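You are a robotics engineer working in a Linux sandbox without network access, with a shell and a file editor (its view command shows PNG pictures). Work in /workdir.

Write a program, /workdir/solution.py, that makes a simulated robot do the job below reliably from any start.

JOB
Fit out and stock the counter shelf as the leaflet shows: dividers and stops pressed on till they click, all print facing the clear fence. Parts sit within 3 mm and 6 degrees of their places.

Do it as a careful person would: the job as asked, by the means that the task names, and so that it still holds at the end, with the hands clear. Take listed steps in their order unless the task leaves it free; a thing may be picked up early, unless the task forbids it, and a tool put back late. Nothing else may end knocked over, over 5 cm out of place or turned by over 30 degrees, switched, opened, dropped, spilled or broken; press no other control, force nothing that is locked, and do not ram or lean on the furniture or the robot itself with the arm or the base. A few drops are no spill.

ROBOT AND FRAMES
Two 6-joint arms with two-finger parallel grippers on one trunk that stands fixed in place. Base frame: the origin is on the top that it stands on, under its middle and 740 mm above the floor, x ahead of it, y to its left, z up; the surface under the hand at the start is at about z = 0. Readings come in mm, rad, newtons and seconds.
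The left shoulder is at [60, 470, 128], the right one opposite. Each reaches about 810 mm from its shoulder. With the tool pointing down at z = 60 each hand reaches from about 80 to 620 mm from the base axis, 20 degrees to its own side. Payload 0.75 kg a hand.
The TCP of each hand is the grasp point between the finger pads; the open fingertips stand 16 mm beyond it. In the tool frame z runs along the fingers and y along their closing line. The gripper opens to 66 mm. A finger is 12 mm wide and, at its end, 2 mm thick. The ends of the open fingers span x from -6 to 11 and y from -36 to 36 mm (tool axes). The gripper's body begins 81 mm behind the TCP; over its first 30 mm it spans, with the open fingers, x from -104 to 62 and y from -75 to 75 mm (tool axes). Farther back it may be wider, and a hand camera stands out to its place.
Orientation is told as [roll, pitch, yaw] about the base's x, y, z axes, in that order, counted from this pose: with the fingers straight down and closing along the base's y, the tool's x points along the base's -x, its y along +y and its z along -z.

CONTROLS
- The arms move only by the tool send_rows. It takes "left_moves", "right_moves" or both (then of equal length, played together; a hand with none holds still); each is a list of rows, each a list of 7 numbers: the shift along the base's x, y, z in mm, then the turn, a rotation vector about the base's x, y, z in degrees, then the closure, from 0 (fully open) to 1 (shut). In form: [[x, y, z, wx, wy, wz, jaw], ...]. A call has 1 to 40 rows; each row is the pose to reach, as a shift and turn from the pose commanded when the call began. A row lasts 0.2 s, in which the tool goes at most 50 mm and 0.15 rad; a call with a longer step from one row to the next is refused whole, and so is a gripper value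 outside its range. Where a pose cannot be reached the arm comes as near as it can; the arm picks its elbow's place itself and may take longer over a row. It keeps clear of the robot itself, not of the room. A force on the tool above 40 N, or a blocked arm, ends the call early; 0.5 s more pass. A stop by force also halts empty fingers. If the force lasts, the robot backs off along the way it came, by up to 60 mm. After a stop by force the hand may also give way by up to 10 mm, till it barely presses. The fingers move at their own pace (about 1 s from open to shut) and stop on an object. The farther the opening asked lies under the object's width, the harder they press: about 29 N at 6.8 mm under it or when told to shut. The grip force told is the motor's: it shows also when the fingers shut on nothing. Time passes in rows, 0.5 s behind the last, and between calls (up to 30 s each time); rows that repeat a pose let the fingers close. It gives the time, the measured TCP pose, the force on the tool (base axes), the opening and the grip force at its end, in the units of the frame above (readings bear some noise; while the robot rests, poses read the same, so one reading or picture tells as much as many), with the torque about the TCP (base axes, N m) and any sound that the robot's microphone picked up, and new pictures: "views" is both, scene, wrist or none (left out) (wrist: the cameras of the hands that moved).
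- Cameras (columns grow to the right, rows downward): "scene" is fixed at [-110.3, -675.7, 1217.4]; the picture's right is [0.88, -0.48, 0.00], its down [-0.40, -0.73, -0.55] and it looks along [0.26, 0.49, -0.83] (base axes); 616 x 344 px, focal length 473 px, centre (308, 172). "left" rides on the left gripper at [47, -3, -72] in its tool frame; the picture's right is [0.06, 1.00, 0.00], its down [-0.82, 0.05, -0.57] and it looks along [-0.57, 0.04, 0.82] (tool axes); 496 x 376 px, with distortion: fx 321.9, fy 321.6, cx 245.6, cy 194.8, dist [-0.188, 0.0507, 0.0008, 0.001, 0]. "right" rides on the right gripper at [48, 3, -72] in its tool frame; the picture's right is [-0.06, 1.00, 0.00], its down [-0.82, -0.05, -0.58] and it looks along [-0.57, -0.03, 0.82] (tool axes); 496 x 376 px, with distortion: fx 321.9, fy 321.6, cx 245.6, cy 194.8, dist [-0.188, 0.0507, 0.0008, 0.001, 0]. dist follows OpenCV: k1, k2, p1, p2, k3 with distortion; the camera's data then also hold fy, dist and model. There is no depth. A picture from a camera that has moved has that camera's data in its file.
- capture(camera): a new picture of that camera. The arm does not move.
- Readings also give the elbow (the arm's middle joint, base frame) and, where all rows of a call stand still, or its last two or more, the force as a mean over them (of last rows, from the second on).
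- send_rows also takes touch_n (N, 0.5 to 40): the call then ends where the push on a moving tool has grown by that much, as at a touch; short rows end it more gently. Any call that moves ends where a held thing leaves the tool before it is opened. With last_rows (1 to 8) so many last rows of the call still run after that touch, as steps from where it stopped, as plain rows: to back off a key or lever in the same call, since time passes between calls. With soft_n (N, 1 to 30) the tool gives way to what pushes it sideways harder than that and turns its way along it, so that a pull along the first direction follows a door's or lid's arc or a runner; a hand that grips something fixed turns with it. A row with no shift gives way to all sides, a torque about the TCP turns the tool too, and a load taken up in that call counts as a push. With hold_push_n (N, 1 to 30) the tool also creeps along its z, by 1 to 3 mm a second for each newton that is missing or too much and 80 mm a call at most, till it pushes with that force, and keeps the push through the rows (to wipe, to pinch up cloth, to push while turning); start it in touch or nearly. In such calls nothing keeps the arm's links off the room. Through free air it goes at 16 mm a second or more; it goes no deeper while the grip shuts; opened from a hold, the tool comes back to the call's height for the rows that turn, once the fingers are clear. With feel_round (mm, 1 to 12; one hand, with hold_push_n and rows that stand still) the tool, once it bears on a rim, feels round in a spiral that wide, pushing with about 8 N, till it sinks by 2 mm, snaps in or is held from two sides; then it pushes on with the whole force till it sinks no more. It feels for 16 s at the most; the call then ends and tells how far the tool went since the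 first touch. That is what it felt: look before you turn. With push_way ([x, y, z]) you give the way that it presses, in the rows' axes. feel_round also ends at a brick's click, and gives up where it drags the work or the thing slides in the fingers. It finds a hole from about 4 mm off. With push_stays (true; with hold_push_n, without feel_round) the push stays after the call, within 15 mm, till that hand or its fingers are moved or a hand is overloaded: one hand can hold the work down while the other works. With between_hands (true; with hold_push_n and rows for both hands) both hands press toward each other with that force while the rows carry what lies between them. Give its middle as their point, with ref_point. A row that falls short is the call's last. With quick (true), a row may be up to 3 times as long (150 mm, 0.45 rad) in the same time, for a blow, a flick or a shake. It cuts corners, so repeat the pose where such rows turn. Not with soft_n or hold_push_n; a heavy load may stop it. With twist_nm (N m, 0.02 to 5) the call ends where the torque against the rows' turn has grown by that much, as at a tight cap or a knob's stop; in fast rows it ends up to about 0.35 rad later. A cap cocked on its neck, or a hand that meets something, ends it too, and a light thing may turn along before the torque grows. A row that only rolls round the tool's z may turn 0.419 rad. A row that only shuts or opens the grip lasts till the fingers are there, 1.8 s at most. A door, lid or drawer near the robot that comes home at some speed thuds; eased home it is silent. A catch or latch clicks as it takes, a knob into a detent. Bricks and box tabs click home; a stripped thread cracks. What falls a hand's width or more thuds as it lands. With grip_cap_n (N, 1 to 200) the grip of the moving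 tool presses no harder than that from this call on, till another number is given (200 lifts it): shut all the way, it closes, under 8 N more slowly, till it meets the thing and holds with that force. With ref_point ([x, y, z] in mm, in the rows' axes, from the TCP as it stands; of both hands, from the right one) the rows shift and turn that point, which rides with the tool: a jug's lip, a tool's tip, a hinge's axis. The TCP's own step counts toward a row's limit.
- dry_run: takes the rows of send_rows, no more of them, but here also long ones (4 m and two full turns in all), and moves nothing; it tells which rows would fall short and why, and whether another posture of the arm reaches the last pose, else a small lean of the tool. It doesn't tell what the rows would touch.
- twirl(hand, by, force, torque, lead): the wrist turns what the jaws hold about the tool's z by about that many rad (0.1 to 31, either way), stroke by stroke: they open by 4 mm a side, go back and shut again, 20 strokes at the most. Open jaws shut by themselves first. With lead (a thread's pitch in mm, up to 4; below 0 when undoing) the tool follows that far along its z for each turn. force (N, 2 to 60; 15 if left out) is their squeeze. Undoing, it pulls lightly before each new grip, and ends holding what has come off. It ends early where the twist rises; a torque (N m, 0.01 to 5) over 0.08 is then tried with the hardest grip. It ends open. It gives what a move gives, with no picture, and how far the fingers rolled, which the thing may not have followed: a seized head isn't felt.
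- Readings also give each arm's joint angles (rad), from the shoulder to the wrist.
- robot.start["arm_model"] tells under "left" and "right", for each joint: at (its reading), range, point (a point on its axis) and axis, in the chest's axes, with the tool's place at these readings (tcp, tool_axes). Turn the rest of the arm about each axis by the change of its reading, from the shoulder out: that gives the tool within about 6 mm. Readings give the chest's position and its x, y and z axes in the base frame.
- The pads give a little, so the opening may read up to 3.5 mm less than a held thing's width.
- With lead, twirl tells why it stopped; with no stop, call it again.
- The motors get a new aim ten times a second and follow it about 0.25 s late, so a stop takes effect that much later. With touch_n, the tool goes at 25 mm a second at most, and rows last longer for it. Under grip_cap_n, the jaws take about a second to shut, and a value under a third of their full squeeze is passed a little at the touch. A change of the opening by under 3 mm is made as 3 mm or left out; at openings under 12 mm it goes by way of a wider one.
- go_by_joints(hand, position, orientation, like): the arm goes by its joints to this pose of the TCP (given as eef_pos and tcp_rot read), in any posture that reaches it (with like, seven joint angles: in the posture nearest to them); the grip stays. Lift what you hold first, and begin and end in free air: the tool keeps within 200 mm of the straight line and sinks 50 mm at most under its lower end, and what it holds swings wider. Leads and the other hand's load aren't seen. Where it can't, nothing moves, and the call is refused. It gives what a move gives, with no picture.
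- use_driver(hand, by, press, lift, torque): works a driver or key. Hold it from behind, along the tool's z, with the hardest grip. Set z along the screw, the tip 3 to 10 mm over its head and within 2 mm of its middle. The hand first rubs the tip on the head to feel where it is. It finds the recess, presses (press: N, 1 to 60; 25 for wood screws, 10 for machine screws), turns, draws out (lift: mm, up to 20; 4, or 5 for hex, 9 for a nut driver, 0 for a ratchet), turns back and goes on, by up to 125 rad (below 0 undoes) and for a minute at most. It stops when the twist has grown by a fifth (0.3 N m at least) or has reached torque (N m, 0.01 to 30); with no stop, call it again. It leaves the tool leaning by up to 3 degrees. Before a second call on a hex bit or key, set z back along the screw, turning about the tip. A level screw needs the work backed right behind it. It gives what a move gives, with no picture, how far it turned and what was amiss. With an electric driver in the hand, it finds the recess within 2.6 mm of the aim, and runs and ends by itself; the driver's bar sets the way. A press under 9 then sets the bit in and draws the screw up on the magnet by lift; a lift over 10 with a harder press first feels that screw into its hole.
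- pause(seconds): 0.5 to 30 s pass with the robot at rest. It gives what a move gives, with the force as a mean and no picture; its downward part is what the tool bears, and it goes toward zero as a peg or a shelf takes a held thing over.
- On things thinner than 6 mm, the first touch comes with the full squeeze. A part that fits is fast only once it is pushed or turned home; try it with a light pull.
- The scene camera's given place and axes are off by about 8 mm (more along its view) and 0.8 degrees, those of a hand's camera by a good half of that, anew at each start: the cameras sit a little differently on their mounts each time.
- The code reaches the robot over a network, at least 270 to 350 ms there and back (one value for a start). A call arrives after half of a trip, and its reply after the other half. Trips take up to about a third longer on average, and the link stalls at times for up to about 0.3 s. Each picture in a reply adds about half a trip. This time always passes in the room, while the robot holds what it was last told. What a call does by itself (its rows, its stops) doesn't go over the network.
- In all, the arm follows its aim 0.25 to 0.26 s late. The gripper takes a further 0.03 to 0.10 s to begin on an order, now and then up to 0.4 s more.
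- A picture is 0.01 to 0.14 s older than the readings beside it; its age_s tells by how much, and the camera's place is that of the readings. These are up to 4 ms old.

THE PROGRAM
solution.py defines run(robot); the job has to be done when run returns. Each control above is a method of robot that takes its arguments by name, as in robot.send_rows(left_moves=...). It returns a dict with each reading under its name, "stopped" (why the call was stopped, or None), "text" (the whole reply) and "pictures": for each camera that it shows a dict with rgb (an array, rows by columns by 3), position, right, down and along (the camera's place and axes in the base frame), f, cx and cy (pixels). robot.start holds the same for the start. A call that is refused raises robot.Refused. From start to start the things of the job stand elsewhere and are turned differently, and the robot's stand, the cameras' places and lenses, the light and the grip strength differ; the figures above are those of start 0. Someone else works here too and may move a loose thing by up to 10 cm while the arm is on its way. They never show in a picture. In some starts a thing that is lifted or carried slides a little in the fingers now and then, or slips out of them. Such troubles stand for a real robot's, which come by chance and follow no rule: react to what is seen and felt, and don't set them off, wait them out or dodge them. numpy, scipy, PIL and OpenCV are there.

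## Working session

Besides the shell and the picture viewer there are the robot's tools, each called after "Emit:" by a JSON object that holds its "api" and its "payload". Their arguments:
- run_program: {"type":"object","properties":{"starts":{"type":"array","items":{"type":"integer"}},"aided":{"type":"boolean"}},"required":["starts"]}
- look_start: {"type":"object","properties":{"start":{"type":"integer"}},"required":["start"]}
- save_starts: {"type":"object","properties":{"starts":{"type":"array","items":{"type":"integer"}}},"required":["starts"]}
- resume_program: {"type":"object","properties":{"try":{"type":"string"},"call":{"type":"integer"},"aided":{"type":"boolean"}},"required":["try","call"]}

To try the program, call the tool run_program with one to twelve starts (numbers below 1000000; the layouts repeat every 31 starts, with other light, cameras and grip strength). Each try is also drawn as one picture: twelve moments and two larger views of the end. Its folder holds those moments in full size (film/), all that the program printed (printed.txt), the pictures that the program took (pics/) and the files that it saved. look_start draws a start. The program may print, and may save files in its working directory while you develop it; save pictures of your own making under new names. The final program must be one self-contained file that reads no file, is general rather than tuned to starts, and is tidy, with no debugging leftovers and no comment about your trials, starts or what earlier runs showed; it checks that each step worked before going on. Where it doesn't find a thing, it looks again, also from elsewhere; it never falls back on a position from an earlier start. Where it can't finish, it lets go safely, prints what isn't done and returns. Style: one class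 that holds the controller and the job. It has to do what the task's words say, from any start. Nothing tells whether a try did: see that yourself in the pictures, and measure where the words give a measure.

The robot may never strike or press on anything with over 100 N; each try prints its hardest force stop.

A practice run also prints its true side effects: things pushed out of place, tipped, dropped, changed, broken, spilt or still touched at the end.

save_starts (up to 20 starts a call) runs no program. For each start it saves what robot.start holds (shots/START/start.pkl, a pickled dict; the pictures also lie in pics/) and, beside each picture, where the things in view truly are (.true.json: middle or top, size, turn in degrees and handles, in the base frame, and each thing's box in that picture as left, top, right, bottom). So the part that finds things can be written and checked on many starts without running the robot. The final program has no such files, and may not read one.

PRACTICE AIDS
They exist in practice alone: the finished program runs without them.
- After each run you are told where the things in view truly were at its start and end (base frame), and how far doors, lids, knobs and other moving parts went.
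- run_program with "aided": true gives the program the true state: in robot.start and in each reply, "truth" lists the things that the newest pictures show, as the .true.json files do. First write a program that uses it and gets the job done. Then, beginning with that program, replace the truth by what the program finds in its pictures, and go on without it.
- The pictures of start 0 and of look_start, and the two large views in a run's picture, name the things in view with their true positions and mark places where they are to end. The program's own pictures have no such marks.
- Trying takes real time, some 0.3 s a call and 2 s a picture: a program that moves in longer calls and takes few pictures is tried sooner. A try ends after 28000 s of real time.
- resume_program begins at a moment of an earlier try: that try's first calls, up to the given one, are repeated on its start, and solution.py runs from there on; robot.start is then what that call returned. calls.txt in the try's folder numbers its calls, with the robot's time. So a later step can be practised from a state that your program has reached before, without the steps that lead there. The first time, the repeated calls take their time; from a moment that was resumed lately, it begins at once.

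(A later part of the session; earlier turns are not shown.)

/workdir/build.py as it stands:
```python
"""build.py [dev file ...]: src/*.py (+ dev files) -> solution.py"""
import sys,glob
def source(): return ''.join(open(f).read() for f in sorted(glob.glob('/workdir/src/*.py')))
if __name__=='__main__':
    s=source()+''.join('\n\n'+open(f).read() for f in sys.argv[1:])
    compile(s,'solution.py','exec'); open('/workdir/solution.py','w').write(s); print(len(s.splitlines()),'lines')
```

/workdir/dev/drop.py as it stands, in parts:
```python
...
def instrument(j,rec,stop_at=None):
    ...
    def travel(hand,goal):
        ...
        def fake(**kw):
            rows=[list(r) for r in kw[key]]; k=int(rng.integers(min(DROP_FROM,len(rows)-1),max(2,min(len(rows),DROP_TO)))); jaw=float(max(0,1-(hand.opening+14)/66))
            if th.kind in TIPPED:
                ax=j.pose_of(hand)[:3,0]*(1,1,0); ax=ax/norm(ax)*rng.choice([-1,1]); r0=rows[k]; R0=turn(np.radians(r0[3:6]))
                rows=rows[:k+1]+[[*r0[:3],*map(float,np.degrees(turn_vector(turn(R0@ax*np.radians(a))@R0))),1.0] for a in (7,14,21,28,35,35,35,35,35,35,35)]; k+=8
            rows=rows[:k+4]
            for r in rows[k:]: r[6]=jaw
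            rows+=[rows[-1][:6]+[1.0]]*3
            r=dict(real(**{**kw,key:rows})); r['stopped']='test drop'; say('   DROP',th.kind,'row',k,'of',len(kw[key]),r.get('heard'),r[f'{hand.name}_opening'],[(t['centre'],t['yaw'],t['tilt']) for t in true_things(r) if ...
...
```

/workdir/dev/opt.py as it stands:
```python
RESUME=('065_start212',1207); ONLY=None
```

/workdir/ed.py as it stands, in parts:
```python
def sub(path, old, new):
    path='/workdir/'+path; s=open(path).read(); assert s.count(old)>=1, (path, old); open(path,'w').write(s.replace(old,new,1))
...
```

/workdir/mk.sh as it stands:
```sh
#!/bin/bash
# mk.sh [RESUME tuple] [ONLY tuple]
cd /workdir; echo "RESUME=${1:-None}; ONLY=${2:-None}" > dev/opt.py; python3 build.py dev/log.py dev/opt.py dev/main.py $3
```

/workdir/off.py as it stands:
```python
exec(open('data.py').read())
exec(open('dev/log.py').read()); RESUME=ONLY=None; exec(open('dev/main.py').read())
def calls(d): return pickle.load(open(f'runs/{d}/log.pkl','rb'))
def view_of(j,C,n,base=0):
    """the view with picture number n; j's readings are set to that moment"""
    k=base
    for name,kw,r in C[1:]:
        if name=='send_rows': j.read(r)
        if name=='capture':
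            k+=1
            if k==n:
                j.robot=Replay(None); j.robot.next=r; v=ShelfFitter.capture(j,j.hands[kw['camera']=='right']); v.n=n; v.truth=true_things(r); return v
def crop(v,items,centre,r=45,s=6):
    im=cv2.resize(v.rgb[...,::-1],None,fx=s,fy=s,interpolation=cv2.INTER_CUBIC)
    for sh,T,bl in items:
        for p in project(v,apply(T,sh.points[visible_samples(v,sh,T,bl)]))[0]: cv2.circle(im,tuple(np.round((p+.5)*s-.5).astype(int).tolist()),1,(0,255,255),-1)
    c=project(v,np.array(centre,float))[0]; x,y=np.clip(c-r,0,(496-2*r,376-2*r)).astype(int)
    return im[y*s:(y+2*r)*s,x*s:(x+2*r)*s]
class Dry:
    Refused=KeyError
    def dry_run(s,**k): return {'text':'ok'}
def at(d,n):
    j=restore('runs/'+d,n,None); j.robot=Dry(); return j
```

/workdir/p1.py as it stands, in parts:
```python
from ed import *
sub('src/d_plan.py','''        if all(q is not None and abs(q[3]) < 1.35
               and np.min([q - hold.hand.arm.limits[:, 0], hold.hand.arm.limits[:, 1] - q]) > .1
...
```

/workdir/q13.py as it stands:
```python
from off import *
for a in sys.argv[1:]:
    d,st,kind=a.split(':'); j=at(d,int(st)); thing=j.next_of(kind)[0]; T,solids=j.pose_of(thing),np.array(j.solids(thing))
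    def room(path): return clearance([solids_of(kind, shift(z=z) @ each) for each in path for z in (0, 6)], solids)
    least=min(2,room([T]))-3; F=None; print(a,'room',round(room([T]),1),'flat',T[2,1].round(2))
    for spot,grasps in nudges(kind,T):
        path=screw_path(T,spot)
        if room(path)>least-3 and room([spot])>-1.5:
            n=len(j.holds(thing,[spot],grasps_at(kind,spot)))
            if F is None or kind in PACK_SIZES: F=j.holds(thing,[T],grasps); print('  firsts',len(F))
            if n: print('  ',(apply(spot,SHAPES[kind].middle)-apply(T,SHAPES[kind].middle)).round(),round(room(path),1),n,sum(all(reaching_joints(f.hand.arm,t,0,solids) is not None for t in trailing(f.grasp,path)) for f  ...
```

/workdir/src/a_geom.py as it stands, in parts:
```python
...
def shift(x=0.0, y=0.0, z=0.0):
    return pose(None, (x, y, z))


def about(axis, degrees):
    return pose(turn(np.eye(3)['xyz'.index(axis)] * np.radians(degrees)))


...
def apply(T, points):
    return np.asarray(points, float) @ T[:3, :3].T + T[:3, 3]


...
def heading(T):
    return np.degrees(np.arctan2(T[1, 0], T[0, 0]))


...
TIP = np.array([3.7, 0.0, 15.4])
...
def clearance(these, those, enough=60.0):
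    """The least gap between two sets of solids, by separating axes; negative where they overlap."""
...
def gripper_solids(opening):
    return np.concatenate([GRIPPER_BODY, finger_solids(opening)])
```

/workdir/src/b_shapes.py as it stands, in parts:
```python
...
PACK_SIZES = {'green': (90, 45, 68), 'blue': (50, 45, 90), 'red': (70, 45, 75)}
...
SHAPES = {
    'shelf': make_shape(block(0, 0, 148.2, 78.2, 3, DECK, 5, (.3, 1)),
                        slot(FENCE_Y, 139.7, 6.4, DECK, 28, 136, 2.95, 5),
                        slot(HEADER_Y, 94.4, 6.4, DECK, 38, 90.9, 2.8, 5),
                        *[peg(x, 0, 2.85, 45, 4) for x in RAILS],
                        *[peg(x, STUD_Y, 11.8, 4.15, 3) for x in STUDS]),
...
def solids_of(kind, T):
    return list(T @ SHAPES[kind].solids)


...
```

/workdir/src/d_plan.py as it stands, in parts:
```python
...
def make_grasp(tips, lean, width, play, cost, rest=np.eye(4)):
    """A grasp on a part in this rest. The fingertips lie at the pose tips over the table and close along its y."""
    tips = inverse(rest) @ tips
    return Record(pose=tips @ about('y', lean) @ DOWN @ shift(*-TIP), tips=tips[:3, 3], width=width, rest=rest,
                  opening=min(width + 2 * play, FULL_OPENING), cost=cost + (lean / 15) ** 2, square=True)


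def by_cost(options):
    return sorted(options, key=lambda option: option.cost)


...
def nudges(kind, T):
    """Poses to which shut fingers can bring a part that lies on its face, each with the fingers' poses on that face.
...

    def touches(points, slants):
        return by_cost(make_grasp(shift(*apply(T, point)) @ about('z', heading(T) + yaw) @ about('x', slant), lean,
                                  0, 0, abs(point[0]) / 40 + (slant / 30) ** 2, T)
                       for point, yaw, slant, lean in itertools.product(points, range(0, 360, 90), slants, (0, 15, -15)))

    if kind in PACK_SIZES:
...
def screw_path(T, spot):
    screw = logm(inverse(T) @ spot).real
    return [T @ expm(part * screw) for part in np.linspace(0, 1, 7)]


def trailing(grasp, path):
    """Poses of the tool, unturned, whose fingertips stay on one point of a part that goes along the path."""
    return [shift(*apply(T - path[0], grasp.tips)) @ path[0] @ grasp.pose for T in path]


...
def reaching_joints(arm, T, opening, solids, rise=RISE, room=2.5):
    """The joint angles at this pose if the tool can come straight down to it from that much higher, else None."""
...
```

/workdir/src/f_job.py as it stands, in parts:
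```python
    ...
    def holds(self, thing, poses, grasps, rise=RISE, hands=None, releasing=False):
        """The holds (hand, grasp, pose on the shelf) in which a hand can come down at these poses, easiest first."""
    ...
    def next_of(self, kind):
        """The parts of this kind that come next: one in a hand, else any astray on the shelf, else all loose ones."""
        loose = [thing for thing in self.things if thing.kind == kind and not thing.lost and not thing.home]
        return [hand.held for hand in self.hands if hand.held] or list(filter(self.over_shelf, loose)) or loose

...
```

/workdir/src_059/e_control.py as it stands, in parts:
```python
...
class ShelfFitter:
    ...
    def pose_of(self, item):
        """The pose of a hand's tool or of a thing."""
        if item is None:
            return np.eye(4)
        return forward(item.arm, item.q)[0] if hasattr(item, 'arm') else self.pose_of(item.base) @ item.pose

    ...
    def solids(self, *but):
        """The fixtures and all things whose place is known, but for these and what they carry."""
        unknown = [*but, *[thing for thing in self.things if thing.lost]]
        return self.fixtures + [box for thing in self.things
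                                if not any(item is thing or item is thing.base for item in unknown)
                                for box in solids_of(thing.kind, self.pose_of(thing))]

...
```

```bash
cd /workdir && ls runs/067_start212/*.pkl | head -30; timeout 500 python3 q13.py 067_start212:1328:red; tail -30 runs/067_start212/say.txt | cut -c1-200
```

```text
runs/067_start212/hunt242.pkl
runs/067_start212/hunt246.pkl
runs/067_start212/hunt264.pkl
runs/067_start212/hunt269.pkl
runs/067_start212/hunt274.pkl
runs/067_start212/hunt279.pkl
runs/067_start212/hunt284.pkl
runs/067_start212/hunt289.pkl
runs/067_start212/hunt294.pkl
runs/067_start212/hunt299.pkl
runs/067_start212/hunt304.pkl
runs/067_start212/hunt309.pkl
runs/067_start212/hunt314.pkl
runs/067_start212/hunt319.pkl
runs/067_start212/log.pkl
runs/067_start212/m256.pkl
runs/067_start212/m258.pkl
runs/067_start212/m260.pkl
runs/067_start212/state1207.pkl
runs/067_start212/state1227.pkl
runs/067_start212/state1281.pkl
runs/067_start212/state1328.pkl
runs/067_start212/state1377.pkl
runs/067_start212/state1410.pkl
runs/067_start212/state1432.pkl
runs/067_start212/state1455.pkl
runs/067_start212/state1479.pkl
runs/067_start212/state1496.pkl
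runs/067_start212/state1513.pkl
runs/067_start212/state1528.pkl
067_start212:1328:red room 41.1 flat 1.0
  firsts 10
   [47. 22. 15.] 4.6 72 0
  firsts 8
   [-47. -22.  15.] 41.1 16 4
  search_again() -> True
== red #1544
  read_print(red) #1544 t3143 r401
    refit red v313r 0.95/149 [-1.   0.6  0.1] [ 0.2 -0.4  0. ]  alt[0.95, 0.66]
    print red 0.50
  TROUBLE there is no way to bring the red to its place
recover() #1548 t3146 r407
  search_again(red) #1548 t3146 r407
    register(view314 shelf) -> False 0.91/14
    register(view315 shelf) -> True 0.65/1082
    register(view316 shelf) -> True 0.75/640
    hunt hunt314.pkl red [ 102.7 -194.7    0. ] 11s [([102.0, -196.0, 24.0], 89, np.float64(0.85), 489), ([102.0, -196.0, 24.0], 89, np.float64(0.85), 489), ([119.0, -183.0, 46.0], 99, np.float64(0.26
    refit red v317r 0.93/189 [1.5 0.7 0.8] [-0.2  0.2 -0.5]  alt[0.93, 0.61]
  search_again() -> True
== red #1558
  read_print(red) #1558 t3193 r430
    refit red v318r 0.96/149 [-1.   1.1 -0.1] [ 0.1 -0.4  0.1]  alt[0.96, 0.67]
    print red 0.50
  TROUBLE there is no way to bring the red to its place
recover() #1562 t3196 r436
  search_again(red) #1562 t3196 r436
    register(view319 shelf) -> False 0.89/11
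    register(view320 shelf) -> True 0.65/1075
    register(view321 shelf) -> True 0.77/689
    hunt hunt319.pkl red [ 102.7 -194.3    0. ] 9s [([103.0, -196.0, 24.0], 89, np.float64(0.72), 489), ([103.0, -196.0, 24.0], 89, np.float64(0.69), 489), ([120.0, -189.0, 38.0], 5, np.float64(0.33),
    refit red v322r 0.94/189 [1.  1.2 1.1] [-0.   0.1 -0.4]  alt[0.94, 0.62]
  search_again() -> True
put_down(left) #1572 t3241 r457
put_down(right) #1572 t3241 r457
END {'red': 1, 'header': 1} 367 322 3248.5 331 MB
```

```bash
cd /workdir && cat off.py && cat > q14.py <<'E'
from off import *
for a in sys.argv[1:]:
    d,st,kind=a.split(':'); j=at(d,int(st)); thing=j.next_of(kind)[0]; T,solids=j.pose_of(thing),np.array(j.solids(thing))
    print(T.round(2), SHAPES[kind].high, PACK_SIZES)
    for spot,grasps in nudges(kind,T):
        path=screw_path(T,spot); print(spot.round(2))
        for f in j.holds(thing,[T],grasps):
            tools=trailing(f.grasp,path)
            print(f.hand.name, tools[0][:3,2].round(2), tools[0][:3,1].round(2), round(clearance(tools[-1] @ gripper_solids(0), solids_of(kind, spot)),1), [reaching_joints(f.hand.arm,t,0,solids) is not None for t in tools], apply(tools[-1],TIP).round())
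E
python3 q14.py 067_start212:1328:red; grep -n "def gripper_solids" -A14 src/*.py; grep -n "def finger_solids" -A12 src/*.py
```

```text
exec(open('data.py').read())
exec(open('dev/log.py').read()); RESUME=ONLY=None; exec(open('dev/main.py').read())
def calls(d): return pickle.load(open(f'runs/{d}/log.pkl','rb'))
def view_of(j,C,n,base=0):
    """the view with picture number n; j's readings are set to that moment"""
    k=base
    for name,kw,r in C[1:]:
        if name=='send_rows': j.read(r)
        if name=='capture':
            k+=1
            if k==n:
                j.robot=Replay(None); j.robot.next=r; v=ShelfFitter.capture(j,j.hands[kw['camera']=='right']); v.n=n; v.truth=true_things(r); return v
def crop(v,items,centre,r=45,s=6):
    im=cv2.resize(v.rgb[...,::-1],None,fx=s,fy=s,interpolation=cv2.INTER_CUBIC)
    for sh,T,bl in items:
        for p in project(v,apply(T,sh.points[visible_samples(v,sh,T,bl)]))[0]: cv2.circle(im,tuple(np.round((p+.5)*s-.5).astype(int).tolist()),1,(0,255,255),-1)
    c=project(v,np.array(centre,float))[0]; x,y=np.clip(c-r,0,(496-2*r,376-2*r)).astype(int)
    return im[y*s:(y+2*r)*s,x*s:(x+2*r)*s]
class Dry:
    Refused=KeyError
    def dry_run(s,**k): return {'text':'ok'}
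def at(d,n):
    j=restore('runs/'+d,n,None); j.robot=Dry(); return j
[[   0.4    0.    -0.9  137.6]
 [  -0.9    0.    -0.4 -179.3]
 [   0.     1.     0.    24.7]
 [   0.     0.     0.     1. ]] [34.8 22.3 74.7] {'green': (90, 45, 68), 'blue': (50, 45, 90), 'red': (70, 45, 75)}
[[   0.4    0.9    0.   150.5]
 [  -0.9    0.4    0.  -173.3]
 [   0.    -0.     1.     2.4]
 [   0.     0.     0.     1. ]]
right [-0.4 -0.2 -0.9] [ 0.8  0.4 -0.5] -3.8 [True, True, True, False, False, False, False] [ 171. -164.   11.]
right [-0.2  0.4 -0.9] [-0.4  0.8  0.5] -20.6 [True, True, True, True, False, False, False] [ 171. -164.   11.]
right [-0.4 -0.2 -0.9] [-0.8 -0.4  0.5] -3.8 [True, True, True, True, False, False, False] [ 171. -164.   11.]
right [-0.5  0.  -0.8] [ 0.8  0.4 -0.5] -6.8 [True, True, True, False, False, False, False] [ 171. -164.   11.]
right [-0.3 -0.4 -0.8] [ 0.8  0.4 -0.5] -6.3 [True, False, False, False, False, False, False] [ 171. -164.   11.]
right [-0.4  0.3 -0.8] [-0.4  0.8  0.5] -10.1 [True, True, True, False, False, False, False] [ 171. -164.   11.]
right [ 0.   0.5 -0.8] [-0.4  0.8  0.5] -33.7 [True, True, True, True, True, False, False] [ 171. -164.   11.]
right [-0.5  0.  -0.8] [-0.8 -0.4  0.5] -6.3 [True, True, True, False, False, False, False] [ 171. -164.   11.]
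right [ 0.   0.5 -0.8] [ 0.4 -0.8 -0.5] -37.7 [True, True, True, False, False, False, False] [ 171. -164.   11.]
left [-0.3 -0.4 -0.8] [ 0.8  0.4 -0.5] -6.3 [True, False, False, False, False, False, False] [ 171. -164.   11.]
[[   0.4   -0.9   -0.    57.1]
 [  -0.9   -0.4   -0.  -216.8]
 [   0.     0.    -1.    77.4]
 [   0.     0.     0.     1. ]]
right [-0.4 -0.2 -0.9] [ 0.8  0.4 -0.5] -30.5 [True, True, True, True, True, True, True] [  37. -226.   12.]
right [-0.2  0.4 -0.9] [-0.4  0.8  0.5] -28.0 [True, True, True, False, False, False, False] [  37. -226.   12.]
right [-0.4 -0.2 -0.9] [-0.8 -0.4  0.5] -30.5 [True, True, True, True, True, False, False] [  37. -226.   12.]
right [-0.2  0.4 -0.9] [ 0.4 -0.8 -0.5] -20.4 [True, True, True, False, False, False, False] [  37. -226.   12.]
right [-0.5  0.  -0.8] [ 0.8  0.4 -0.5] -33.7 [True, True, True, True, True, True, True] [  37. -226.   12.]
right [-0.4  0.3 -0.8] [-0.4  0.8  0.5] -37.5 [True, True, True, True, True, True, True] [  37. -226.   12.]
right [-0.5  0.  -0.8] [-0.8 -0.4  0.5] -33.0 [True, True, True, True, True, True, True] [  37. -226.   12.]
right [-0.3 -0.4 -0.8] [ 0.8  0.4 -0.5] -33.0 [True, False, False, False, False, False, False] [  37. -226.   12.]
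src/a_geom.py:240:def gripper_solids(opening):
src/a_geom.py-241-    return np.concatenate([GRIPPER_BODY, finger_solids(opening)])
src/a_geom.py:231:def finger_solids(opening):
src/a_geom.py-232-    solids, levels = [], (TIP[2], 11, 5, -2, -12, -24, -38, -74)
src/a_geom.py-233-    for z1, z0 in zip(levels, levels[1:]):
src/a_geom.py-234-        x0, x1, _, outer = finger_section(z0, opening)
src/a_geom.py-235-        inner = finger_section(z1, opening)[2]
src/a_geom.py-236-        solids += [solid(np.eye(4), (x0, y0, z0), (x1, y1, z1)) for y0, y1 in ((inner, outer), (-outer, -inner))]
src/a_geom.py-237-    return np.array(solids)
src/a_geom.py-238-
src/a_geom.py-239-
src/a_geom.py-240-def gripper_solids(opening):
src/a_geom.py-241-    return np.concatenate([GRIPPER_BODY, finger_solids(opening)])
```

```bash
cd /workdir && cat dev/main.py | cut -c1-220; sed -n 1,12p dev/log.py | cut -c1-200
```

```text
import traceback, os, functools
def fmt(a):
    if isinstance(a,Record):
        if hasattr(a,'arm'): return a.name
        if hasattr(a,'kind'): return a.kind
        if hasattr(a,'rgb'): return f'view{getattr(a,"n","")}'
        if hasattr(a,'tips'): return f'g(x{a.tips[0]:.0f} c{a.cost:.1f})'
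        if hasattr(a,'first'): return f'way({a.cost:.1f} '+' > '.join(h.hand.name+fmt(h.grasp) for h in (a.first,a.last) if h)+(' meet' if a.last and a.last.hand is not a.first.hand else '')+(' spot'+fmt(a.spot) if a.spo
        return '?'
    if isinstance(a,np.ndarray): return str(a[:3,3].round().astype(int)) if a.shape==(4,4) else ''
    if callable(a) or isinstance(a,(list,tuple)): return ''
    return str(a)
def instrument(j,rec,stop_at=None):
    depth=[0]; t0=time.time()
    def truth_of(th):
        T=true_things(rec.calls[-1][2]); S=[t for t in T if t['name']=='counter shelf']; P=[t for t in T if KIND.get(t['name'])==th.kind]
        if not S or not P: return ''
        c=apply(j.pose_of(th),SHAPES[th.kind].middle); t=min(P,key=lambda t:norm(c-t['centre']))
        return f'true {apply(inverse(true_pose(S[0])),t["centre"])} yaw {(t["yaw"]-S[0]["yaw"]+180)%360-180:.0f} tilt {t.get("tilt")}'
    def wrap(name,before=True):
        f=getattr(j,name)
        def g(*a,**k):
            if before: say('  '*depth[0]+f'{name}('+' '.join(map(fmt,a))+f') #{len(rec.calls)-1+rec.base} t{j.reply["t"]:.0f} r{time.time()-t0:.0f}')
            depth[0]+=1
            try: r=f(*a,**k)
            except RuntimeError as e:
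                if not hasattr(e,'told'): e.told=1; say('  '*depth[0]+'TROUBLE',e)
                raise
            finally: depth[0]-=1
            x=''
            if name=='register': x=f' {last[0].score:.2f}/{last[0].count}'
            if name=='sits_right': x=f' {(inverse(j.shelf.pose)@j.pose_of(a[0])-a[1])[:3,3]} '+truth_of(a[0])
            if not before or (r is not None): say('  '*depth[0]+f'{name}('+('' if before else ' '.join(map(fmt,a)))+') -> '+fmt(r)+x)
            return r
        setattr(j,name,g)
    for n in ('survey','pick_up','hand_over','set_down','slide_shelf','nudge','insert','recover','search_again','read_print','review','put_down'): wrap(n)
    for n in ('plan','enter','push_home','sits_right','register'): wrap(n,False)
    cap=j.capture
    def capture(hand):
        v=cap(hand); v.n=rec.npic; v.truth=true_things(rec.calls[-1][2]); return v
    j.capture=capture
    last=[None]; bf=best_fit
    allf=[]
    def best_fit_(*a,**k): last[0]=bf(*a,**k); allf.append(last[0]); return last[0]
    globals()['best_fit']=best_fit_
    rf=j.refit
    def refit(views,thing,spread,tries=8):
        view=views[0]; T=j.pose_of(thing); shape=j.shape_of(thing); bl=j.solids(thing); del allf[:]; r=rf(views,thing,spread,tries); f=max(allf,key=lambda f:f.score); alt=' alt'+str([round(float(x.score),2) for x in allf
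        if VERBOSE or not r: say('  '*depth[0]+f'refit {thing.kind} v{view.n}{view.hand.name[0]} {f.score:.2f}/{f.count}',d[:3],np.degrees(d[3:]),alt+('' if r else 'FAILED'))
        im=view.__dict__.setdefault('im',view.rgb[...,::-1].copy())
        for p in project(view,apply(f.pose,shape.points[visible_samples(view,shape,f.pose,bl)]))[0]: cv2.circle(im,tuple(np.round(p).astype(int).tolist()),0,(0,255,255) if r else (0,0,255),-1)
        cv2.imwrite(f'v{view.n}.jpg',im,[1,92]); return r
    j.refit=refit
    snd=j.send
    def send(hand,aims,**o):
        r=snd(hand,aims,**o); x=j.reply
        if not r or x.get('heard'): say('  '*depth[0]+'send',hand.name,r,x['stopped'],x.get('heard'),hand.force,'OOR' if 'out of reach' in x['text'] else '',f'#{len(rec.calls)-1+rec.base}')
        return r
    j.send=send
    ms=j.measure
    def measure(hand,w):
        dump(j,f'm{rec.npic+1}.pkl',rec) if KEEP else 0
        ms(hand,w); th=hand.held; rel=inverse(j.shelf.pose)@j.pose_of(th); s=''
        s=truth_of(th)
        W=w; w=W[-1] if W else None
        for w in W:
            im=w.rgb[...,::-1].copy()
            for it in (th,j.shelf):
                sh=j.shape_of(it); Tt=j.pose_of(it)
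                for p in project(w,apply(Tt,sh.points[visible_samples(w,sh,Tt,j.solids(it))]))[0]: cv2.circle(im,tuple(np.round(p).astype(int).tolist()),0,(0,255,255),-1)
            cv2.imwrite(f'v{w.n}.jpg',im,[1,92])
        say('  '*depth[0]+'measure',fmt(w) if w else None,apply(rel,SHAPES[th.kind].middle),np.degrees(turn_vector(rel)),s)
    j.measure=measure
    lp=j.look_at_panel
    def look_at_panel(hand):
        lp(hand); th=hand.held
        if th.kind in PANELS: rel=inverse(j.shelf.pose)@j.pose_of(th); say('  '*depth[0]+'panel',apply(rel,SHAPES[th.kind].middle),f'tilt {np.degrees(np.arccos(rel[2,2])):.1f}',truth_of(th))
    j.look_at_panel=look_at_panel
    for n in ('glide','press','settle'):
        def mk(n):
            f=getattr(j,n)
            def g(hand,*a,**k):
                n0=len(rec.calls); r=f(hand,*a,**k)
                if hand.held and VERBOSE:
                    rel=inverse(j.shelf.pose)@j.pose_of(hand.held); seat=min(PLACES[hand.held.kind],key=lambda s:abs(s[0,3]-rel[0,3])); d=rel[:3,3]-seat[:3,3]
                    if norm(d)<32: say('  '*depth[0]+n,a[1:] if n=='press' else len(rec.calls)-n0,d,f'yaw {(heading(rel)-heading(seat)+90)%180-90:.2f} F',hand.force)
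                return r
            setattr(j,n,g)
        mk(n)
    pe=print_evidence
    def pe_(views,kind,T,bl):
        r=pe(views,kind,T,bl); say('  '*depth[0]+f'print {kind} {r:.2f}'); return r
    globals()['print_evidence']=pe_
    hn=hunt
    def hunt_(kind,shape,views,spot,known,solids):
        t1=time.time(); name=f'hunt{views[0].n}.pkl'
        pickle.dump((kind,shape,[Record(**{**vars(v),'slopes':None,'tints':None,'im':None,'hand':Record(table=v.hand.table)}) for v in views],spot,known,solids),open(name,'wb'))
        fits=hn(kind,shape,views,spot,known,solids)
        say('  '*depth[0]+'hunt',name,kind,spot,f'{time.time()-t1:.0f}s',[(apply(f.pose,SHAPES[kind].middle).round().tolist(),int(np.degrees(np.arccos(min(1,f.pose[2,2])))),round(f.score,2),f.count) for f in fits[:3]],'T
        return fits
    globals()['hunt']=hunt_
    adv=j.advance
    def advance(kind):
        n=len(rec.calls)-1+rec.base; say(f'== {kind} #{n}'); dump(j,f'state{n}.pkl',rec); return adv(kind)
    j.advance=advance
VERBOSE=True; KEEP=True
def dump(j,name,rec):
    if not os.path.exists('views.pkl'):
        for v in j.views: v.slopes=v.tints=None
        pickle.dump([{**vars(v),'hand':v.hand.name} for v in j.views],open('views.pkl','wb'))
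    pickle.dump(({k:v for k,v in vars(j).items() if k not in('robot','reply','views') and not callable(v)},rec.npic),open(name,'wb'))
def restore(d,n,robot):
    j=ShelfFitter.__new__(ShelfFitter); st,npic=pickle.load(open(f'{d}/state{n}.pkl','rb')); vars(j).update({'permitted':{},'attempt':None,'setbacks':[],'unslid':[],'popped':False,**st}); j.robot=robot
    for t in j.things: vars(t).setdefault('trail',[]); vars(t).setdefault('searches',0)
    j.views=[Record(**{**v,'hand':j.hands[v['hand']=='right']}) for v in pickle.load(open(f'{d}/views.pkl','rb'))]
    if robot is not None: robot.base=n; robot.npic=npic; j.read(robot.start)
    return j
def run(robot):
    rec=Rec(robot); rec.base=0
    try:
        if RESUME: j=restore('/workdir/runs/'+RESUME[0],RESUME[1],rec); j.survey=lambda:None
        else: j=ShelfFitter(rec)
        instrument(j,rec)
        if ONLY: STEPS[:]=[s for s in STEPS if s[0] in ONLY]
        j.work()
        say('END',{k:len(j.free_seats(k)) for k in PLACES if j.free_seats(k)},len(rec.calls),rec.npic,j.reply['t'],__import__('resource').getrusage(0).ru_maxrss//1024,'MB')
    except Exception: say(traceback.format_exc()); print("CRASH")
    finally: rec.save()
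import pickle, time
np.set_printoptions(precision=1,suppress=True,linewidth=200)
class Rec:
    """records all calls and replies"""
    def __init__(s,robot):
        s.r=robot; s.start=robot.start; s.Refused=robot.Refused; s.calls=[('start',{},robot.start)]; s.truth={}; s.npic=0
    def __getattr__(s,name):
        f=getattr(s.r,name)
        def g(**kw):
            r=f(**kw); s.calls.append((name,kw,r)); s.npic+=len(r.get('pictures') or {}); return r
        return g
    def save(s): pickle.dump(s.calls,open('log.pkl','wb'))
```

```bash
cd /workdir && sed -e "s/^DROPS=.*/DROPS=dict(stop=0,divider=0,fence=0,green=1,blue=0,red=1,header=0)/" -e "s/^TIPPED=.*/TIPPED=('green','red'); SEED=5; DROP_FROM=1; DROP_TO=4/" dev/drop.py > dev/tip.py && python3 - <<'E'
from ed import sub
sub('src/d_plan.py','''    def touches(points, slants):
        return by_cost(make_grasp(shift(*apply(T, point)) @ about('z', heading(T) + yaw) @ about('x', slant), lean,
                                  0, 0, abs(point[0]) / 40 + (slant / 30) ** 2, T)
                       for point, yaw, slant, lean in itertools.product(points, range(0, 360, 90), slants, (0, 15, -15)))
''','''    def touches(points, slants):
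        ways = itertools.product(points, range(0, 360, 90), slants, (0, 15, -15))
        return by_cost(make_grasp(shift(*apply(T, point)) @ about('z', heading(T) + yaw) @ about('x', slant), lean,
                                  0, 0, abs(point[0]) / 40 + (slant / 30) ** 2, T) for point, yaw, slant, lean in ways)
''')
E
./mk.sh None "('green',)" dev/tip.py; awk 'length>120 {print FILENAME": "FNR}' src/*
```

```text
2684 lines
```

Emit:
{"api": "run_program", "payload": {"starts": [1,2,3,4], "aided": true}}

```text
start 1: the program ran to its end; ended at 1026 s after 513 calls; force stops 0; side effects: none; picture: runs/068_start1/film.png
truly, at the start (base frame, mm): counter shelf middle [289.0, -5.0, 19.0], turned 87.0 degrees; front fence middle [460.0, -142.0, 25.0], turned -89.0 degrees; header board middle [508.0, -142.0, 76.0], turned -89.0 degrees; dish bar pack middle [43.0, -153.0, 34.0], turned 173.0 degrees; freshener pack middle [310.0, -240.0, 45.0], turned -66.0 degrees; rose soap pack middle [153.0, -308.0, 38.0], turned 97.0 degrees; lane divider middle [362.0, 202.0, 28.0], turned -106.0 degrees; lane divider middle [284.0, 254.0, 28.0], turned -93.0 degrees; lane divider middle [295.0, 305.0, 28.0], turned -94.0 degrees; lane divider middle [289.0, 360.0, 28.0], turned -104.0 degrees; back stop middle [112.0, 105.0, 6.0], turned -43.0 degrees; back stop middle [490.0, 306.0, 6.0], turned -57.0 degrees; back stop middle [195.0, 440.0, 6.0], turned -44.0 degrees; figure four tile middle [325.0, 517.0, 35.0], turned -90.0 degrees; figure three tile middle [395.0, 493.0, 35.0], turned -90.0 degrees; figure five tile middle [325.0, 565.0, 35.0], turned -90.0 degrees
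truly, at the end (base frame, mm): counter shelf middle [289.0, -5.0, 19.0], turned 87.0 degrees; front fence middle [460.0, -142.0, 25.0], turned -89.0 degrees; header board middle [508.0, -142.0, 76.0], turned -89.0 degrees; dish bar pack middle [318.0, -84.0, 52.0], turned 88.0 degrees; freshener pack middle [322.0, 4.0, 63.0], turned 87.0 degrees; rose soap pack middle [325.0, 81.0, 56.0], turned 87.0 degrees; lane divider middle [362.0, 202.0, 28.0], turned -106.0 degrees; lane divider middle [284.0, 254.0, 28.0], turned -93.0 degrees; lane divider middle [295.0, 305.0, 28.0], turned -94.0 degrees; lane divider middle [289.0, 360.0, 28.0], turned -104.0 degrees; back stop middle [112.0, 105.0, 6.0], turned -43.0 degrees; back stop middle [490.0, 306.0, 6.0], turned -57.0 degrees; back stop middle [195.0, 440.0, 6.0], turned -44.0 degrees; figure four tile middle [325.0, 517.0, 35.0], turned -90.0 degrees; figure five tile middle [325.0, 565.0, 35.0], turned -90.0 degrees; figure three tile middle [395.0, 493.0, 35.0], turned -90.0 degrees
Trouble: the right hand has not got through.
Trouble: the right hand has not got through.
Trouble: the right hand has not got through.
Trouble: a green was not found.
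Not done: 3 x stop, 4 x divider, 1 x fence, 1 x header.

start 2: the program ran to its end; ended at 639 s after 380 calls; force stops 0; side effects: none; picture: runs/068_start2/film.png
truly, at the start (base frame, mm): counter shelf middle [141.0, -244.0, 19.0], turned 126.0 degrees; front fence middle [410.0, -440.0, 25.0], turned -90.0 degrees; header board middle [458.0, -440.0, 76.0], turned -90.0 degrees; dish bar pack middle [564.0, -466.0, 34.0], turned 36.0 degrees; freshener pack middle [288.0, -473.0, 45.0], turned 51.0 degrees; rose soap pack middle [194.0, -598.0, 38.0], turned 4.0 degrees; lane divider middle [193.0, -34.0, 28.0], turned -89.0 degrees; lane divider middle [249.0, 5.0, 28.0], turned -97.0 degrees; lane divider middle [286.0, 47.0, 28.0], turned -96.0 degrees; lane divider middle [269.0, 123.0, 28.0], turned -107.0 degrees; back stop middle [334.0, -54.0, 6.0], turned -159.0 degrees; back stop middle [410.0, -229.0, 6.0], turned 75.0 degrees; back stop middle [426.0, -133.0, 6.0], turned 108.0 degrees; figure seven tile middle [345.0, 387.0, 35.0], turned -90.0 degrees; figure nine tile middle [345.0, 339.0, 35.0], turned -90.0 degrees; offer sign leaflet middle [604.0, 510.0, 133.0], turned -90.0 degrees
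truly, at the end (base frame, mm): counter shelf middle [141.0, -244.0, 19.0], turned 126.0 degrees; front fence middle [410.0, -440.0, 25.0], turned -90.0 degrees; header board middle [458.0, -440.0, 76.0], turned -90.0 degrees; dish bar pack middle [213.0, -288.0, 52.0], turned 126.0 degrees; freshener pack middle [163.0, -217.0, 63.0], turned 126.0 degrees; rose soap pack middle [117.0, -151.0, 56.0], turned 126.0 degrees; lane divider middle [193.0, -34.0, 28.0], turned -89.0 degrees; lane divider middle [249.0, 5.0, 28.0], turned -97.0 degrees; lane divider middle [286.0, 47.0, 28.0], turned -96.0 degrees; lane divider middle [269.0, 123.0, 28.0], turned -107.0 degrees; back stop middle [334.0, -54.0, 6.0], turned -159.0 degrees; back stop middle [410.0, -229.0, 6.0], turned 75.0 degrees; back stop middle [426.0, -133.0, 6.0], turned 108.0 degrees; sign foot middle [255.0, 570.0, 20.0], turned -90.0 degrees; panel holder middle [434.0, -440.0, 13.0], turned -90.0 degrees; offer sign leaflet middle [604.0, 510.0, 133.0], turned -90.0 degrees
Trouble: the right hand has not got through.
Trouble: the right hand has not got through.
Not done: 3 x stop, 4 x divider, 1 x fence, 1 x header.

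start 3: the program ran to its end; ended at 625 s after 365 calls; force stops 0; side effects: none; picture: runs/068_start3/film.png
truly, at the start (base frame, mm): counter shelf middle [215.0, -2.0, 19.0], turned 106.0 degrees; front fence middle [463.0, -203.0, 25.0], turned -91.0 degrees; header board middle [511.0, -204.0, 76.0], turned -91.0 degrees; dish bar pack middle [350.0, -260.0, 34.0], turned -67.0 degrees; freshener pack middle [232.0, -332.0, 45.0], turned 79.0 degrees; rose soap pack middle [144.0, -255.0, 38.0], turned -106.0 degrees; lane divider middle [201.0, 193.0, 28.0], turned -79.0 degrees; lane divider middle [352.0, 216.0, 28.0], turned -110.0 degrees; lane divider middle [172.0, 242.0, 28.0], turned -98.0 degrees; lane divider middle [232.0, 335.0, 28.0], turned -77.0 degrees; back stop middle [442.0, 329.0, 6.0], turned -147.0 degrees; back stop middle [420.0, 90.0, 6.0], turned 14.0 degrees; back stop middle [405.0, -67.0, 6.0], turned -159.0 degrees; panel holder middle [487.0, -203.0, 13.0], turned -91.0 degrees; counter shelf leaflet middle [648.0, 137.0, 133.0], turned -89.0 degrees; figure three tile middle [395.0, 493.0, 35.0], turned -90.0 degrees
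truly, at the end (base frame, mm): counter shelf middle [215.0, -2.0, 19.0], turned 106.0 degrees; front fence middle [463.0, -203.0, 25.0], turned -91.0 degrees; header board middle [511.0, -204.0, 76.0], turned -91.0 degrees; dish bar pack middle [267.0, -68.0, 52.0], turned 106.0 degrees; freshener pack middle [244.0, 17.0, 63.0], turned 105.0 degrees; rose soap pack middle [224.0, 93.0, 56.0], turned 106.0 degrees; lane divider middle [201.0, 193.0, 28.0], turned -79.0 degrees; lane divider middle [352.0, 216.0, 28.0], turned -110.0 degrees; lane divider middle [172.0, 242.0, 28.0], turned -98.0 degrees; lane divider middle [232.0, 335.0, 28.0], turned -77.0 degrees; back stop middle [442.0, 329.0, 6.0], turned -147.0 degrees; back stop middle [420.0, 90.0, 6.0], turned 14.0 degrees; back stop middle [405.0, -67.0, 6.0], turned -159.0 degrees; figure four tile middle [325.0, 517.0, 35.0], turned -90.0 degrees; figure five tile middle [325.0, 565.0, 35.0], turned -90.0 degrees; figure one tile middle [395.0, 541.0, 35.0], turned -90.0 degrees
Trouble: the right hand has not got through.
Not done: 3 x stop, 4 x divider, 1 x fence, 1 x header.

start 4: the program ran to its end; ended at 660 s after 302 calls; force stops 0; side effects: none; picture: runs/068_start4/film.png
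truly, at the start (base frame, mm): counter shelf middle [260.0, 0.0, 19.0], turned -90.0 degrees; front fence middle [414.0, -216.0, 25.0], turned -90.0 degrees; header board middle [462.0, -216.0, 76.0], turned -90.0 degrees; dish bar pack middle [346.0, -312.0, 34.0], turned 113.0 degrees; freshener pack middle [116.0, -179.0, 45.0], turned 161.0 degrees; rose soap pack middle [304.0, -202.0, 38.0], turned -175.0 degrees; lane divider middle [161.0, 215.0, 28.0], turned -88.0 degrees; lane divider middle [244.0, 253.0, 28.0], turned -92.0 degrees; lane divider middle [242.0, 304.0, 28.0], turned -96.0 degrees; lane divider middle [247.0, 383.0, 28.0], turned -81.0 degrees; back stop middle [470.0, 159.0, 6.0], turned 87.0 degrees; back stop middle [97.0, 264.0, 6.0], turned 84.0 degrees; back stop middle [385.0, 183.0, 6.0], turned -145.0 degrees; panel holder middle [438.0, -216.0, 13.0], turned -90.0 degrees; counter shelf leaflet middle [612.0, 118.0, 133.0], turned -91.0 degrees; figure three tile middle [345.0, 493.0, 35.0], turned -90.0 degrees
truly, at the end (base frame, mm): counter shelf middle [260.0, 0.0, 19.0], turned -90.0 degrees; front fence middle [415.0, -216.0, 25.0], turned -90.0 degrees; header board middle [463.0, -216.0, 76.0], turned -90.0 degrees; dish bar pack middle [228.0, 77.0, 52.0], turned -90.0 degrees; freshener pack middle [227.0, -10.0, 63.0], turned -90.0 degrees; rose soap pack middle [228.0, -88.0, 56.0], turned -90.0 degrees; lane divider middle [161.0, 215.0, 28.0], turned -88.0 degrees; lane divider middle [244.0, 253.0, 28.0], turned -92.0 degrees; lane divider middle [242.0, 304.0, 28.0], turned -96.0 degrees; lane divider middle [247.0, 383.0, 28.0], turned -81.0 degrees; back stop middle [470.0, 159.0, 6.0], turned 87.0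 degrees; back stop middle [97.0, 264.0, 6.0], turned 84.0 degrees; back stop middle [385.0, 183.0, 6.0], turned -145.0 degrees; figure one tile middle [345.0, 541.0, 35.0], turned -90.0 degrees; figure three tile middle [345.0, 493.0, 35.0], turned -90.0 degrees; figure four tile middle [275.0, 517.0, 35.0], turned -90.0 degrees
Trouble: the right hand has not got through.
Trouble: the green does not sit right.
Trouble: the right hand has not got through.
Not done: 3 x stop, 4 x divider, 1 x fence, 1 x header.
```

```bash
cd /workdir; grep -hE "DROP|nudge|TROUBLE|plan\(" runs/068_start*/say.txt | cut -c1-190
```

```text
plan(blue) -> way(0.0 rightg(x0 c0.0) > rightg(x0 c0.0))
  TROUBLE the right hand has not got through
plan(blue) -> way(8.0 rightg(x0 c0.0) spot[ 150 -120    0])
plan(blue) -> way(0.0 rightg(x0 c0.0) > rightg(x0 c0.0))
plan(red) -> way(9.3 rightg(x0 c0.4) spot[150  30   0])
   DROP red row 10 of 18 thud 0.0 [([132.0, -255.0, 38.0], 71.0, 0)]
  TROUBLE the right hand has not got through
plan(red) -> way(3.6 rightg(x0 c1.8) > rightg(x0 c1.8))
plan(green) -> way(5.6 rightg(x0 c2.8) > rightg(x0 c2.8))
   DROP green row 11 of 16 thud 0.0 [([90.0, -146.0, 34.0], 142.0, 0)]
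  TROUBLE the right hand has not got through
  TROUBLE a green was not found
plan(green) -> way(2.0 rightg(x0 c1.0) > rightg(x0 c1.0))
plan(green) -> way(0.0 rightg(x0 c0.0) > rightg(x0 c0.0))
   DROP green row 10 of 25 None 44.5 [([607.0, -456.0, 206.0], 30.0, 25)]
  TROUBLE the right hand has not got through
plan(green) -> way(5.0 rightg(x0 c0.0) > rightg(x0 c0.0))
plan(blue) -> way(0.0 rightg(x0 c0.0) > rightg(x0 c0.0))
plan(red) -> way(0.9 rightg(x0 c0.4) > rightg(x0 c0.4))
   DROP red row 9 of 23 thud 0.0 [([213.0, -613.0, 38.0], 13.0, 0)]
  TROUBLE the right hand has not got through
plan(red) -> way(3.5 rightg(x-10 c1.7) > rightg(x-10 c1.7))
plan(green) -> way(0.0 rightg(x0 c0.0) > rightg(x0 c0.0))
   DROP green row 10 of 28 thud 0.0 [([359.0, -232.0, 34.0], -54.0, 0)]
  TROUBLE the right hand has not got through
plan(green) -> way(0.0 rightg(x0 c0.0) > rightg(x0 c0.0))
plan(blue) -> way(0.0 rightg(x0 c0.0) > rightg(x0 c0.0))
plan(red) -> way(0.9 rightg(x0 c0.4) > rightg(x0 c0.4))
plan(green) -> way(0.2 rightg(x0 c0.1) > rightg(x0 c0.1))
   DROP green row 10 of 33 None 0.0 [([352.0, -300.0, 34.0], 105.0, 0)]
  TROUBLE the right hand has not got through
plan(green) -> way(0.9 rightg(x0 c0.4) > rightg(x0 c0.4))
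  TROUBLE the green does not sit right
plan(green) -> way(0.0 leftg(x0 c0.0) > leftg(x0 c0.0))
plan(red) -> way(0.0 rightg(x0 c0.0) > rightg(x0 c0.0))
plan(blue) -> way(0.9 rightg(x0 c0.4) > rightg(x0 c0.4))
  TROUBLE the right hand has not got through
plan(blue) -> way(5.0 rightg(x1 c0.0) > rightg(x1 c0.0))
```

```bash
cd /workdir && sed -i -e "s/for a in (7,14,21,28,35,35,35,35,35,35,35)\]; k+=8/for a in (8,16,24,32,40,48,56,64,70,70,70,70,70,70,70)]; k+=12/" -e "s/DROP_FROM=1; DROP_TO=4/DROP_FROM=3; DROP_TO=6/" dev/tip.py && ./mk.sh None "('green',)" dev/tip.py
```

```text
2684 lines
```

Emit:
{"api": "run_program", "payload": {"starts": [1,3,4], "aided": true}}

```text
start 1: the program ran to its end; ended at 723 s after 371 calls; force stops 0; side effects: none; picture: runs/069_start1/film.png
truly, at the start (base frame, mm): counter shelf middle [289.0, -5.0, 19.0], turned 87.0 degrees; front fence middle [460.0, -142.0, 25.0], turned -89.0 degrees; header board middle [508.0, -142.0, 76.0], turned -89.0 degrees; dish bar pack middle [43.0, -153.0, 34.0], turned 173.0 degrees; freshener pack middle [310.0, -240.0, 45.0], turned -66.0 degrees; rose soap pack middle [153.0, -308.0, 38.0], turned 97.0 degrees; lane divider middle [362.0, 202.0, 28.0], turned -106.0 degrees; lane divider middle [284.0, 254.0, 28.0], turned -93.0 degrees; lane divider middle [295.0, 305.0, 28.0], turned -94.0 degrees; lane divider middle [289.0, 360.0, 28.0], turned -104.0 degrees; back stop middle [112.0, 105.0, 6.0], turned -43.0 degrees; back stop middle [490.0, 306.0, 6.0], turned -57.0 degrees; back stop middle [195.0, 440.0, 6.0], turned -44.0 degrees; figure four tile middle [325.0, 517.0, 35.0], turned -90.0 degrees; figure three tile middle [395.0, 493.0, 35.0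], turned -90.0 degrees; figure five tile middle [325.0, 565.0, 35.0], turned -90.0 degrees
truly, at the end (base frame, mm): counter shelf middle [289.0, -5.0, 19.0], turned 87.0 degrees; front fence middle [460.0, -142.0, 25.0], turned -89.0 degrees; header board middle [508.0, -142.0, 76.0], turned -89.0 degrees; dish bar pack middle [316.0, -84.0, 52.0], turned 86.0 degrees; freshener pack middle [322.0, 4.0, 63.0], turned 87.0 degrees; rose soap pack middle [326.0, 82.0, 56.0], turned 87.0 degrees; lane divider middle [362.0, 202.0, 28.0], turned -106.0 degrees; lane divider middle [284.0, 254.0, 28.0], turned -93.0 degrees; lane divider middle [295.0, 305.0, 28.0], turned -94.0 degrees; lane divider middle [289.0, 360.0, 28.0], turned -104.0 degrees; back stop middle [112.0, 105.0, 6.0], turned -43.0 degrees; back stop middle [490.0, 306.0, 6.0], turned -57.0 degrees; back stop middle [195.0, 440.0, 6.0], turned -44.0 degrees; figure four tile middle [325.0, 517.0, 35.0], turned -90.0 degrees; figure five tile middle [325.0, 565.0, 35.0], turned -90.0 degrees; figure three tile middle [395.0, 493.0, 35.0], turned -90.0 degrees
Trouble: the right hand has not got through.
Trouble: the right hand has not got through.
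Trouble: the right hand has not got through.
Not done: 3 x stop, 4 x divider, 1 x fence, 1 x header.

start 3: the program ran to its end; ended at 790 s after 443 calls; force stops 0; side effects: none; picture: runs/069_start3/film.png
truly, at the start (base frame, mm): counter shelf middle [215.0, -2.0, 19.0], turned 106.0 degrees; front fence middle [463.0, -203.0, 25.0], turned -91.0 degrees; header board middle [511.0, -204.0, 76.0], turned -91.0 degrees; dish bar pack middle [350.0, -260.0, 34.0], turned -67.0 degrees; freshener pack middle [232.0, -332.0, 45.0], turned 79.0 degrees; rose soap pack middle [144.0, -255.0, 38.0], turned -106.0 degrees; lane divider middle [201.0, 193.0, 28.0], turned -79.0 degrees; lane divider middle [352.0, 216.0, 28.0], turned -110.0 degrees; lane divider middle [172.0, 242.0, 28.0], turned -98.0 degrees; lane divider middle [232.0, 335.0, 28.0], turned -77.0 degrees; back stop middle [442.0, 329.0, 6.0], turned -147.0 degrees; back stop middle [420.0, 90.0, 6.0], turned 14.0 degrees; back stop middle [405.0, -67.0, 6.0], turned -159.0 degrees; panel holder middle [487.0, -203.0, 13.0], turned -91.0 degrees; counter shelf leaflet middle [648.0, 137.0, 133.0], turned -89.0 degrees; figure three tile middle [395.0, 493.0, 35.0], turned -90.0 degrees
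truly, at the end (base frame, mm): counter shelf middle [215.0, -2.0, 19.0], turned 106.0 degrees; front fence middle [463.0, -203.0, 25.0], turned -91.0 degrees; header board middle [511.0, -204.0, 76.0], turned -91.0 degrees; dish bar pack middle [268.0, -69.0, 52.0], turned 106.0 degrees; freshener pack middle [244.0, 17.0, 63.0], turned 106.0 degrees; rose soap pack middle [223.0, 92.0, 56.0], turned 106.0 degrees; lane divider middle [201.0, 193.0, 28.0], turned -79.0 degrees; lane divider middle [352.0, 216.0, 28.0], turned -110.0 degrees; lane divider middle [172.0, 242.0, 28.0], turned -98.0 degrees; lane divider middle [232.0, 335.0, 28.0], turned -77.0 degrees; back stop middle [442.0, 329.0, 6.0], turned -147.0 degrees; back stop middle [420.0, 90.0, 6.0], turned 14.0 degrees; back stop middle [405.0, -67.0, 6.0], turned -159.0 degrees; figure four tile middle [325.0, 517.0, 35.0], turned -90.0 degrees; figure five tile middle [325.0, 565.0, 35.0], turned -90.0 degrees; figure three tile middle [395.0, 493.0, 35.0], turned -90.0 degrees
Trouble: the right hand has not got through.
Trouble: the red does not sit right.
Trouble: the left hand has not got through.
Not done: 3 x stop, 4 x divider, 1 x fence, 1 x header.

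start 4: the program ran to its end; ended at 1067 s after 508 calls; force stops 9, the hardest at 56 N; side effects: none; picture: runs/069_start4/film.png
truly, at the start (base frame, mm): counter shelf middle [260.0, 0.0, 19.0], turned -90.0 degrees; front fence middle [414.0, -216.0, 25.0], turned -90.0 degrees; header board middle [462.0, -216.0, 76.0], turned -90.0 degrees; dish bar pack middle [346.0, -312.0, 34.0], turned 113.0 degrees; freshener pack middle [116.0, -179.0, 45.0], turned 161.0 degrees; rose soap pack middle [304.0, -202.0, 38.0], turned -175.0 degrees; lane divider middle [161.0, 215.0, 28.0], turned -88.0 degrees; lane divider middle [244.0, 253.0, 28.0], turned -92.0 degrees; lane divider middle [242.0, 304.0, 28.0], turned -96.0 degrees; lane divider middle [247.0, 383.0, 28.0], turned -81.0 degrees; back stop middle [470.0, 159.0, 6.0], turned 87.0 degrees; back stop middle [97.0, 264.0, 6.0], turned 84.0 degrees; back stop middle [385.0, 183.0, 6.0], turned -145.0 degrees; panel holder middle [438.0, -216.0, 13.0], turned -90.0 degrees; counter shelf leaflet middle [612.0, 118.0, 133.0], turned -91.0 degrees; figure three tile middle [345.0, 493.0, 35.0], turned -90.0 degrees
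truly, at the end (base frame, mm): counter shelf middle [260.0, 0.0, 19.0], turned -90.0 degrees; front fence middle [447.0, -204.0, 25.0], turned -91.0 degrees; header board middle [497.0, -204.0, 76.0], turned -91.0 degrees; dish bar pack middle [386.0, -238.0, 27.0], turned 59.0 degrees; freshener pack middle [227.0, -10.0, 63.0], turned -90.0 degrees; rose soap pack middle [227.0, -88.0, 56.0], turned -90.0 degrees; lane divider middle [161.0, 215.0, 28.0], turned -88.0 degrees; lane divider middle [244.0, 253.0, 28.0], turned -92.0 degrees; lane divider middle [242.0, 304.0, 28.0], turned -96.0 degrees; lane divider middle [247.0, 383.0, 28.0], turned -81.0 degrees; back stop middle [470.0, 159.0, 6.0], turned 87.0 degrees; back stop middle [97.0, 264.0, 6.0], turned 84.0 degrees; back stop middle [385.0, 183.0, 6.0], turned -145.0 degrees; figure one tile middle [345.0, 541.0, 35.0], turned -90.0 degrees; figure three tile middle [345.0, 493.0, 35.0], turned -90.0 degrees; figure four tile middle [275.0, 517.0, 35.0], turned -90.0 degrees
Trouble: the right hand has not got through.
Trouble: a green was not found.
Trouble: the way to the green is blocked.
Trouble: the way to the green is blocked.
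Trouble: the way to the green is blocked.
Trouble: the way to the green is blocked.
Trouble: the way to the green is blocked.
Trouble: the way to the green is blocked.
Trouble: the way to the green is blocked.
Trouble: the way to the green is blocked.
Trouble: the way to the green is blocked.
Trouble: the way to the green is blocked.
Trouble: the way to the green is blocked.
Not done: 3 x stop, 4 x divider, 1 x fence, 1 x green, 1 x header.
```

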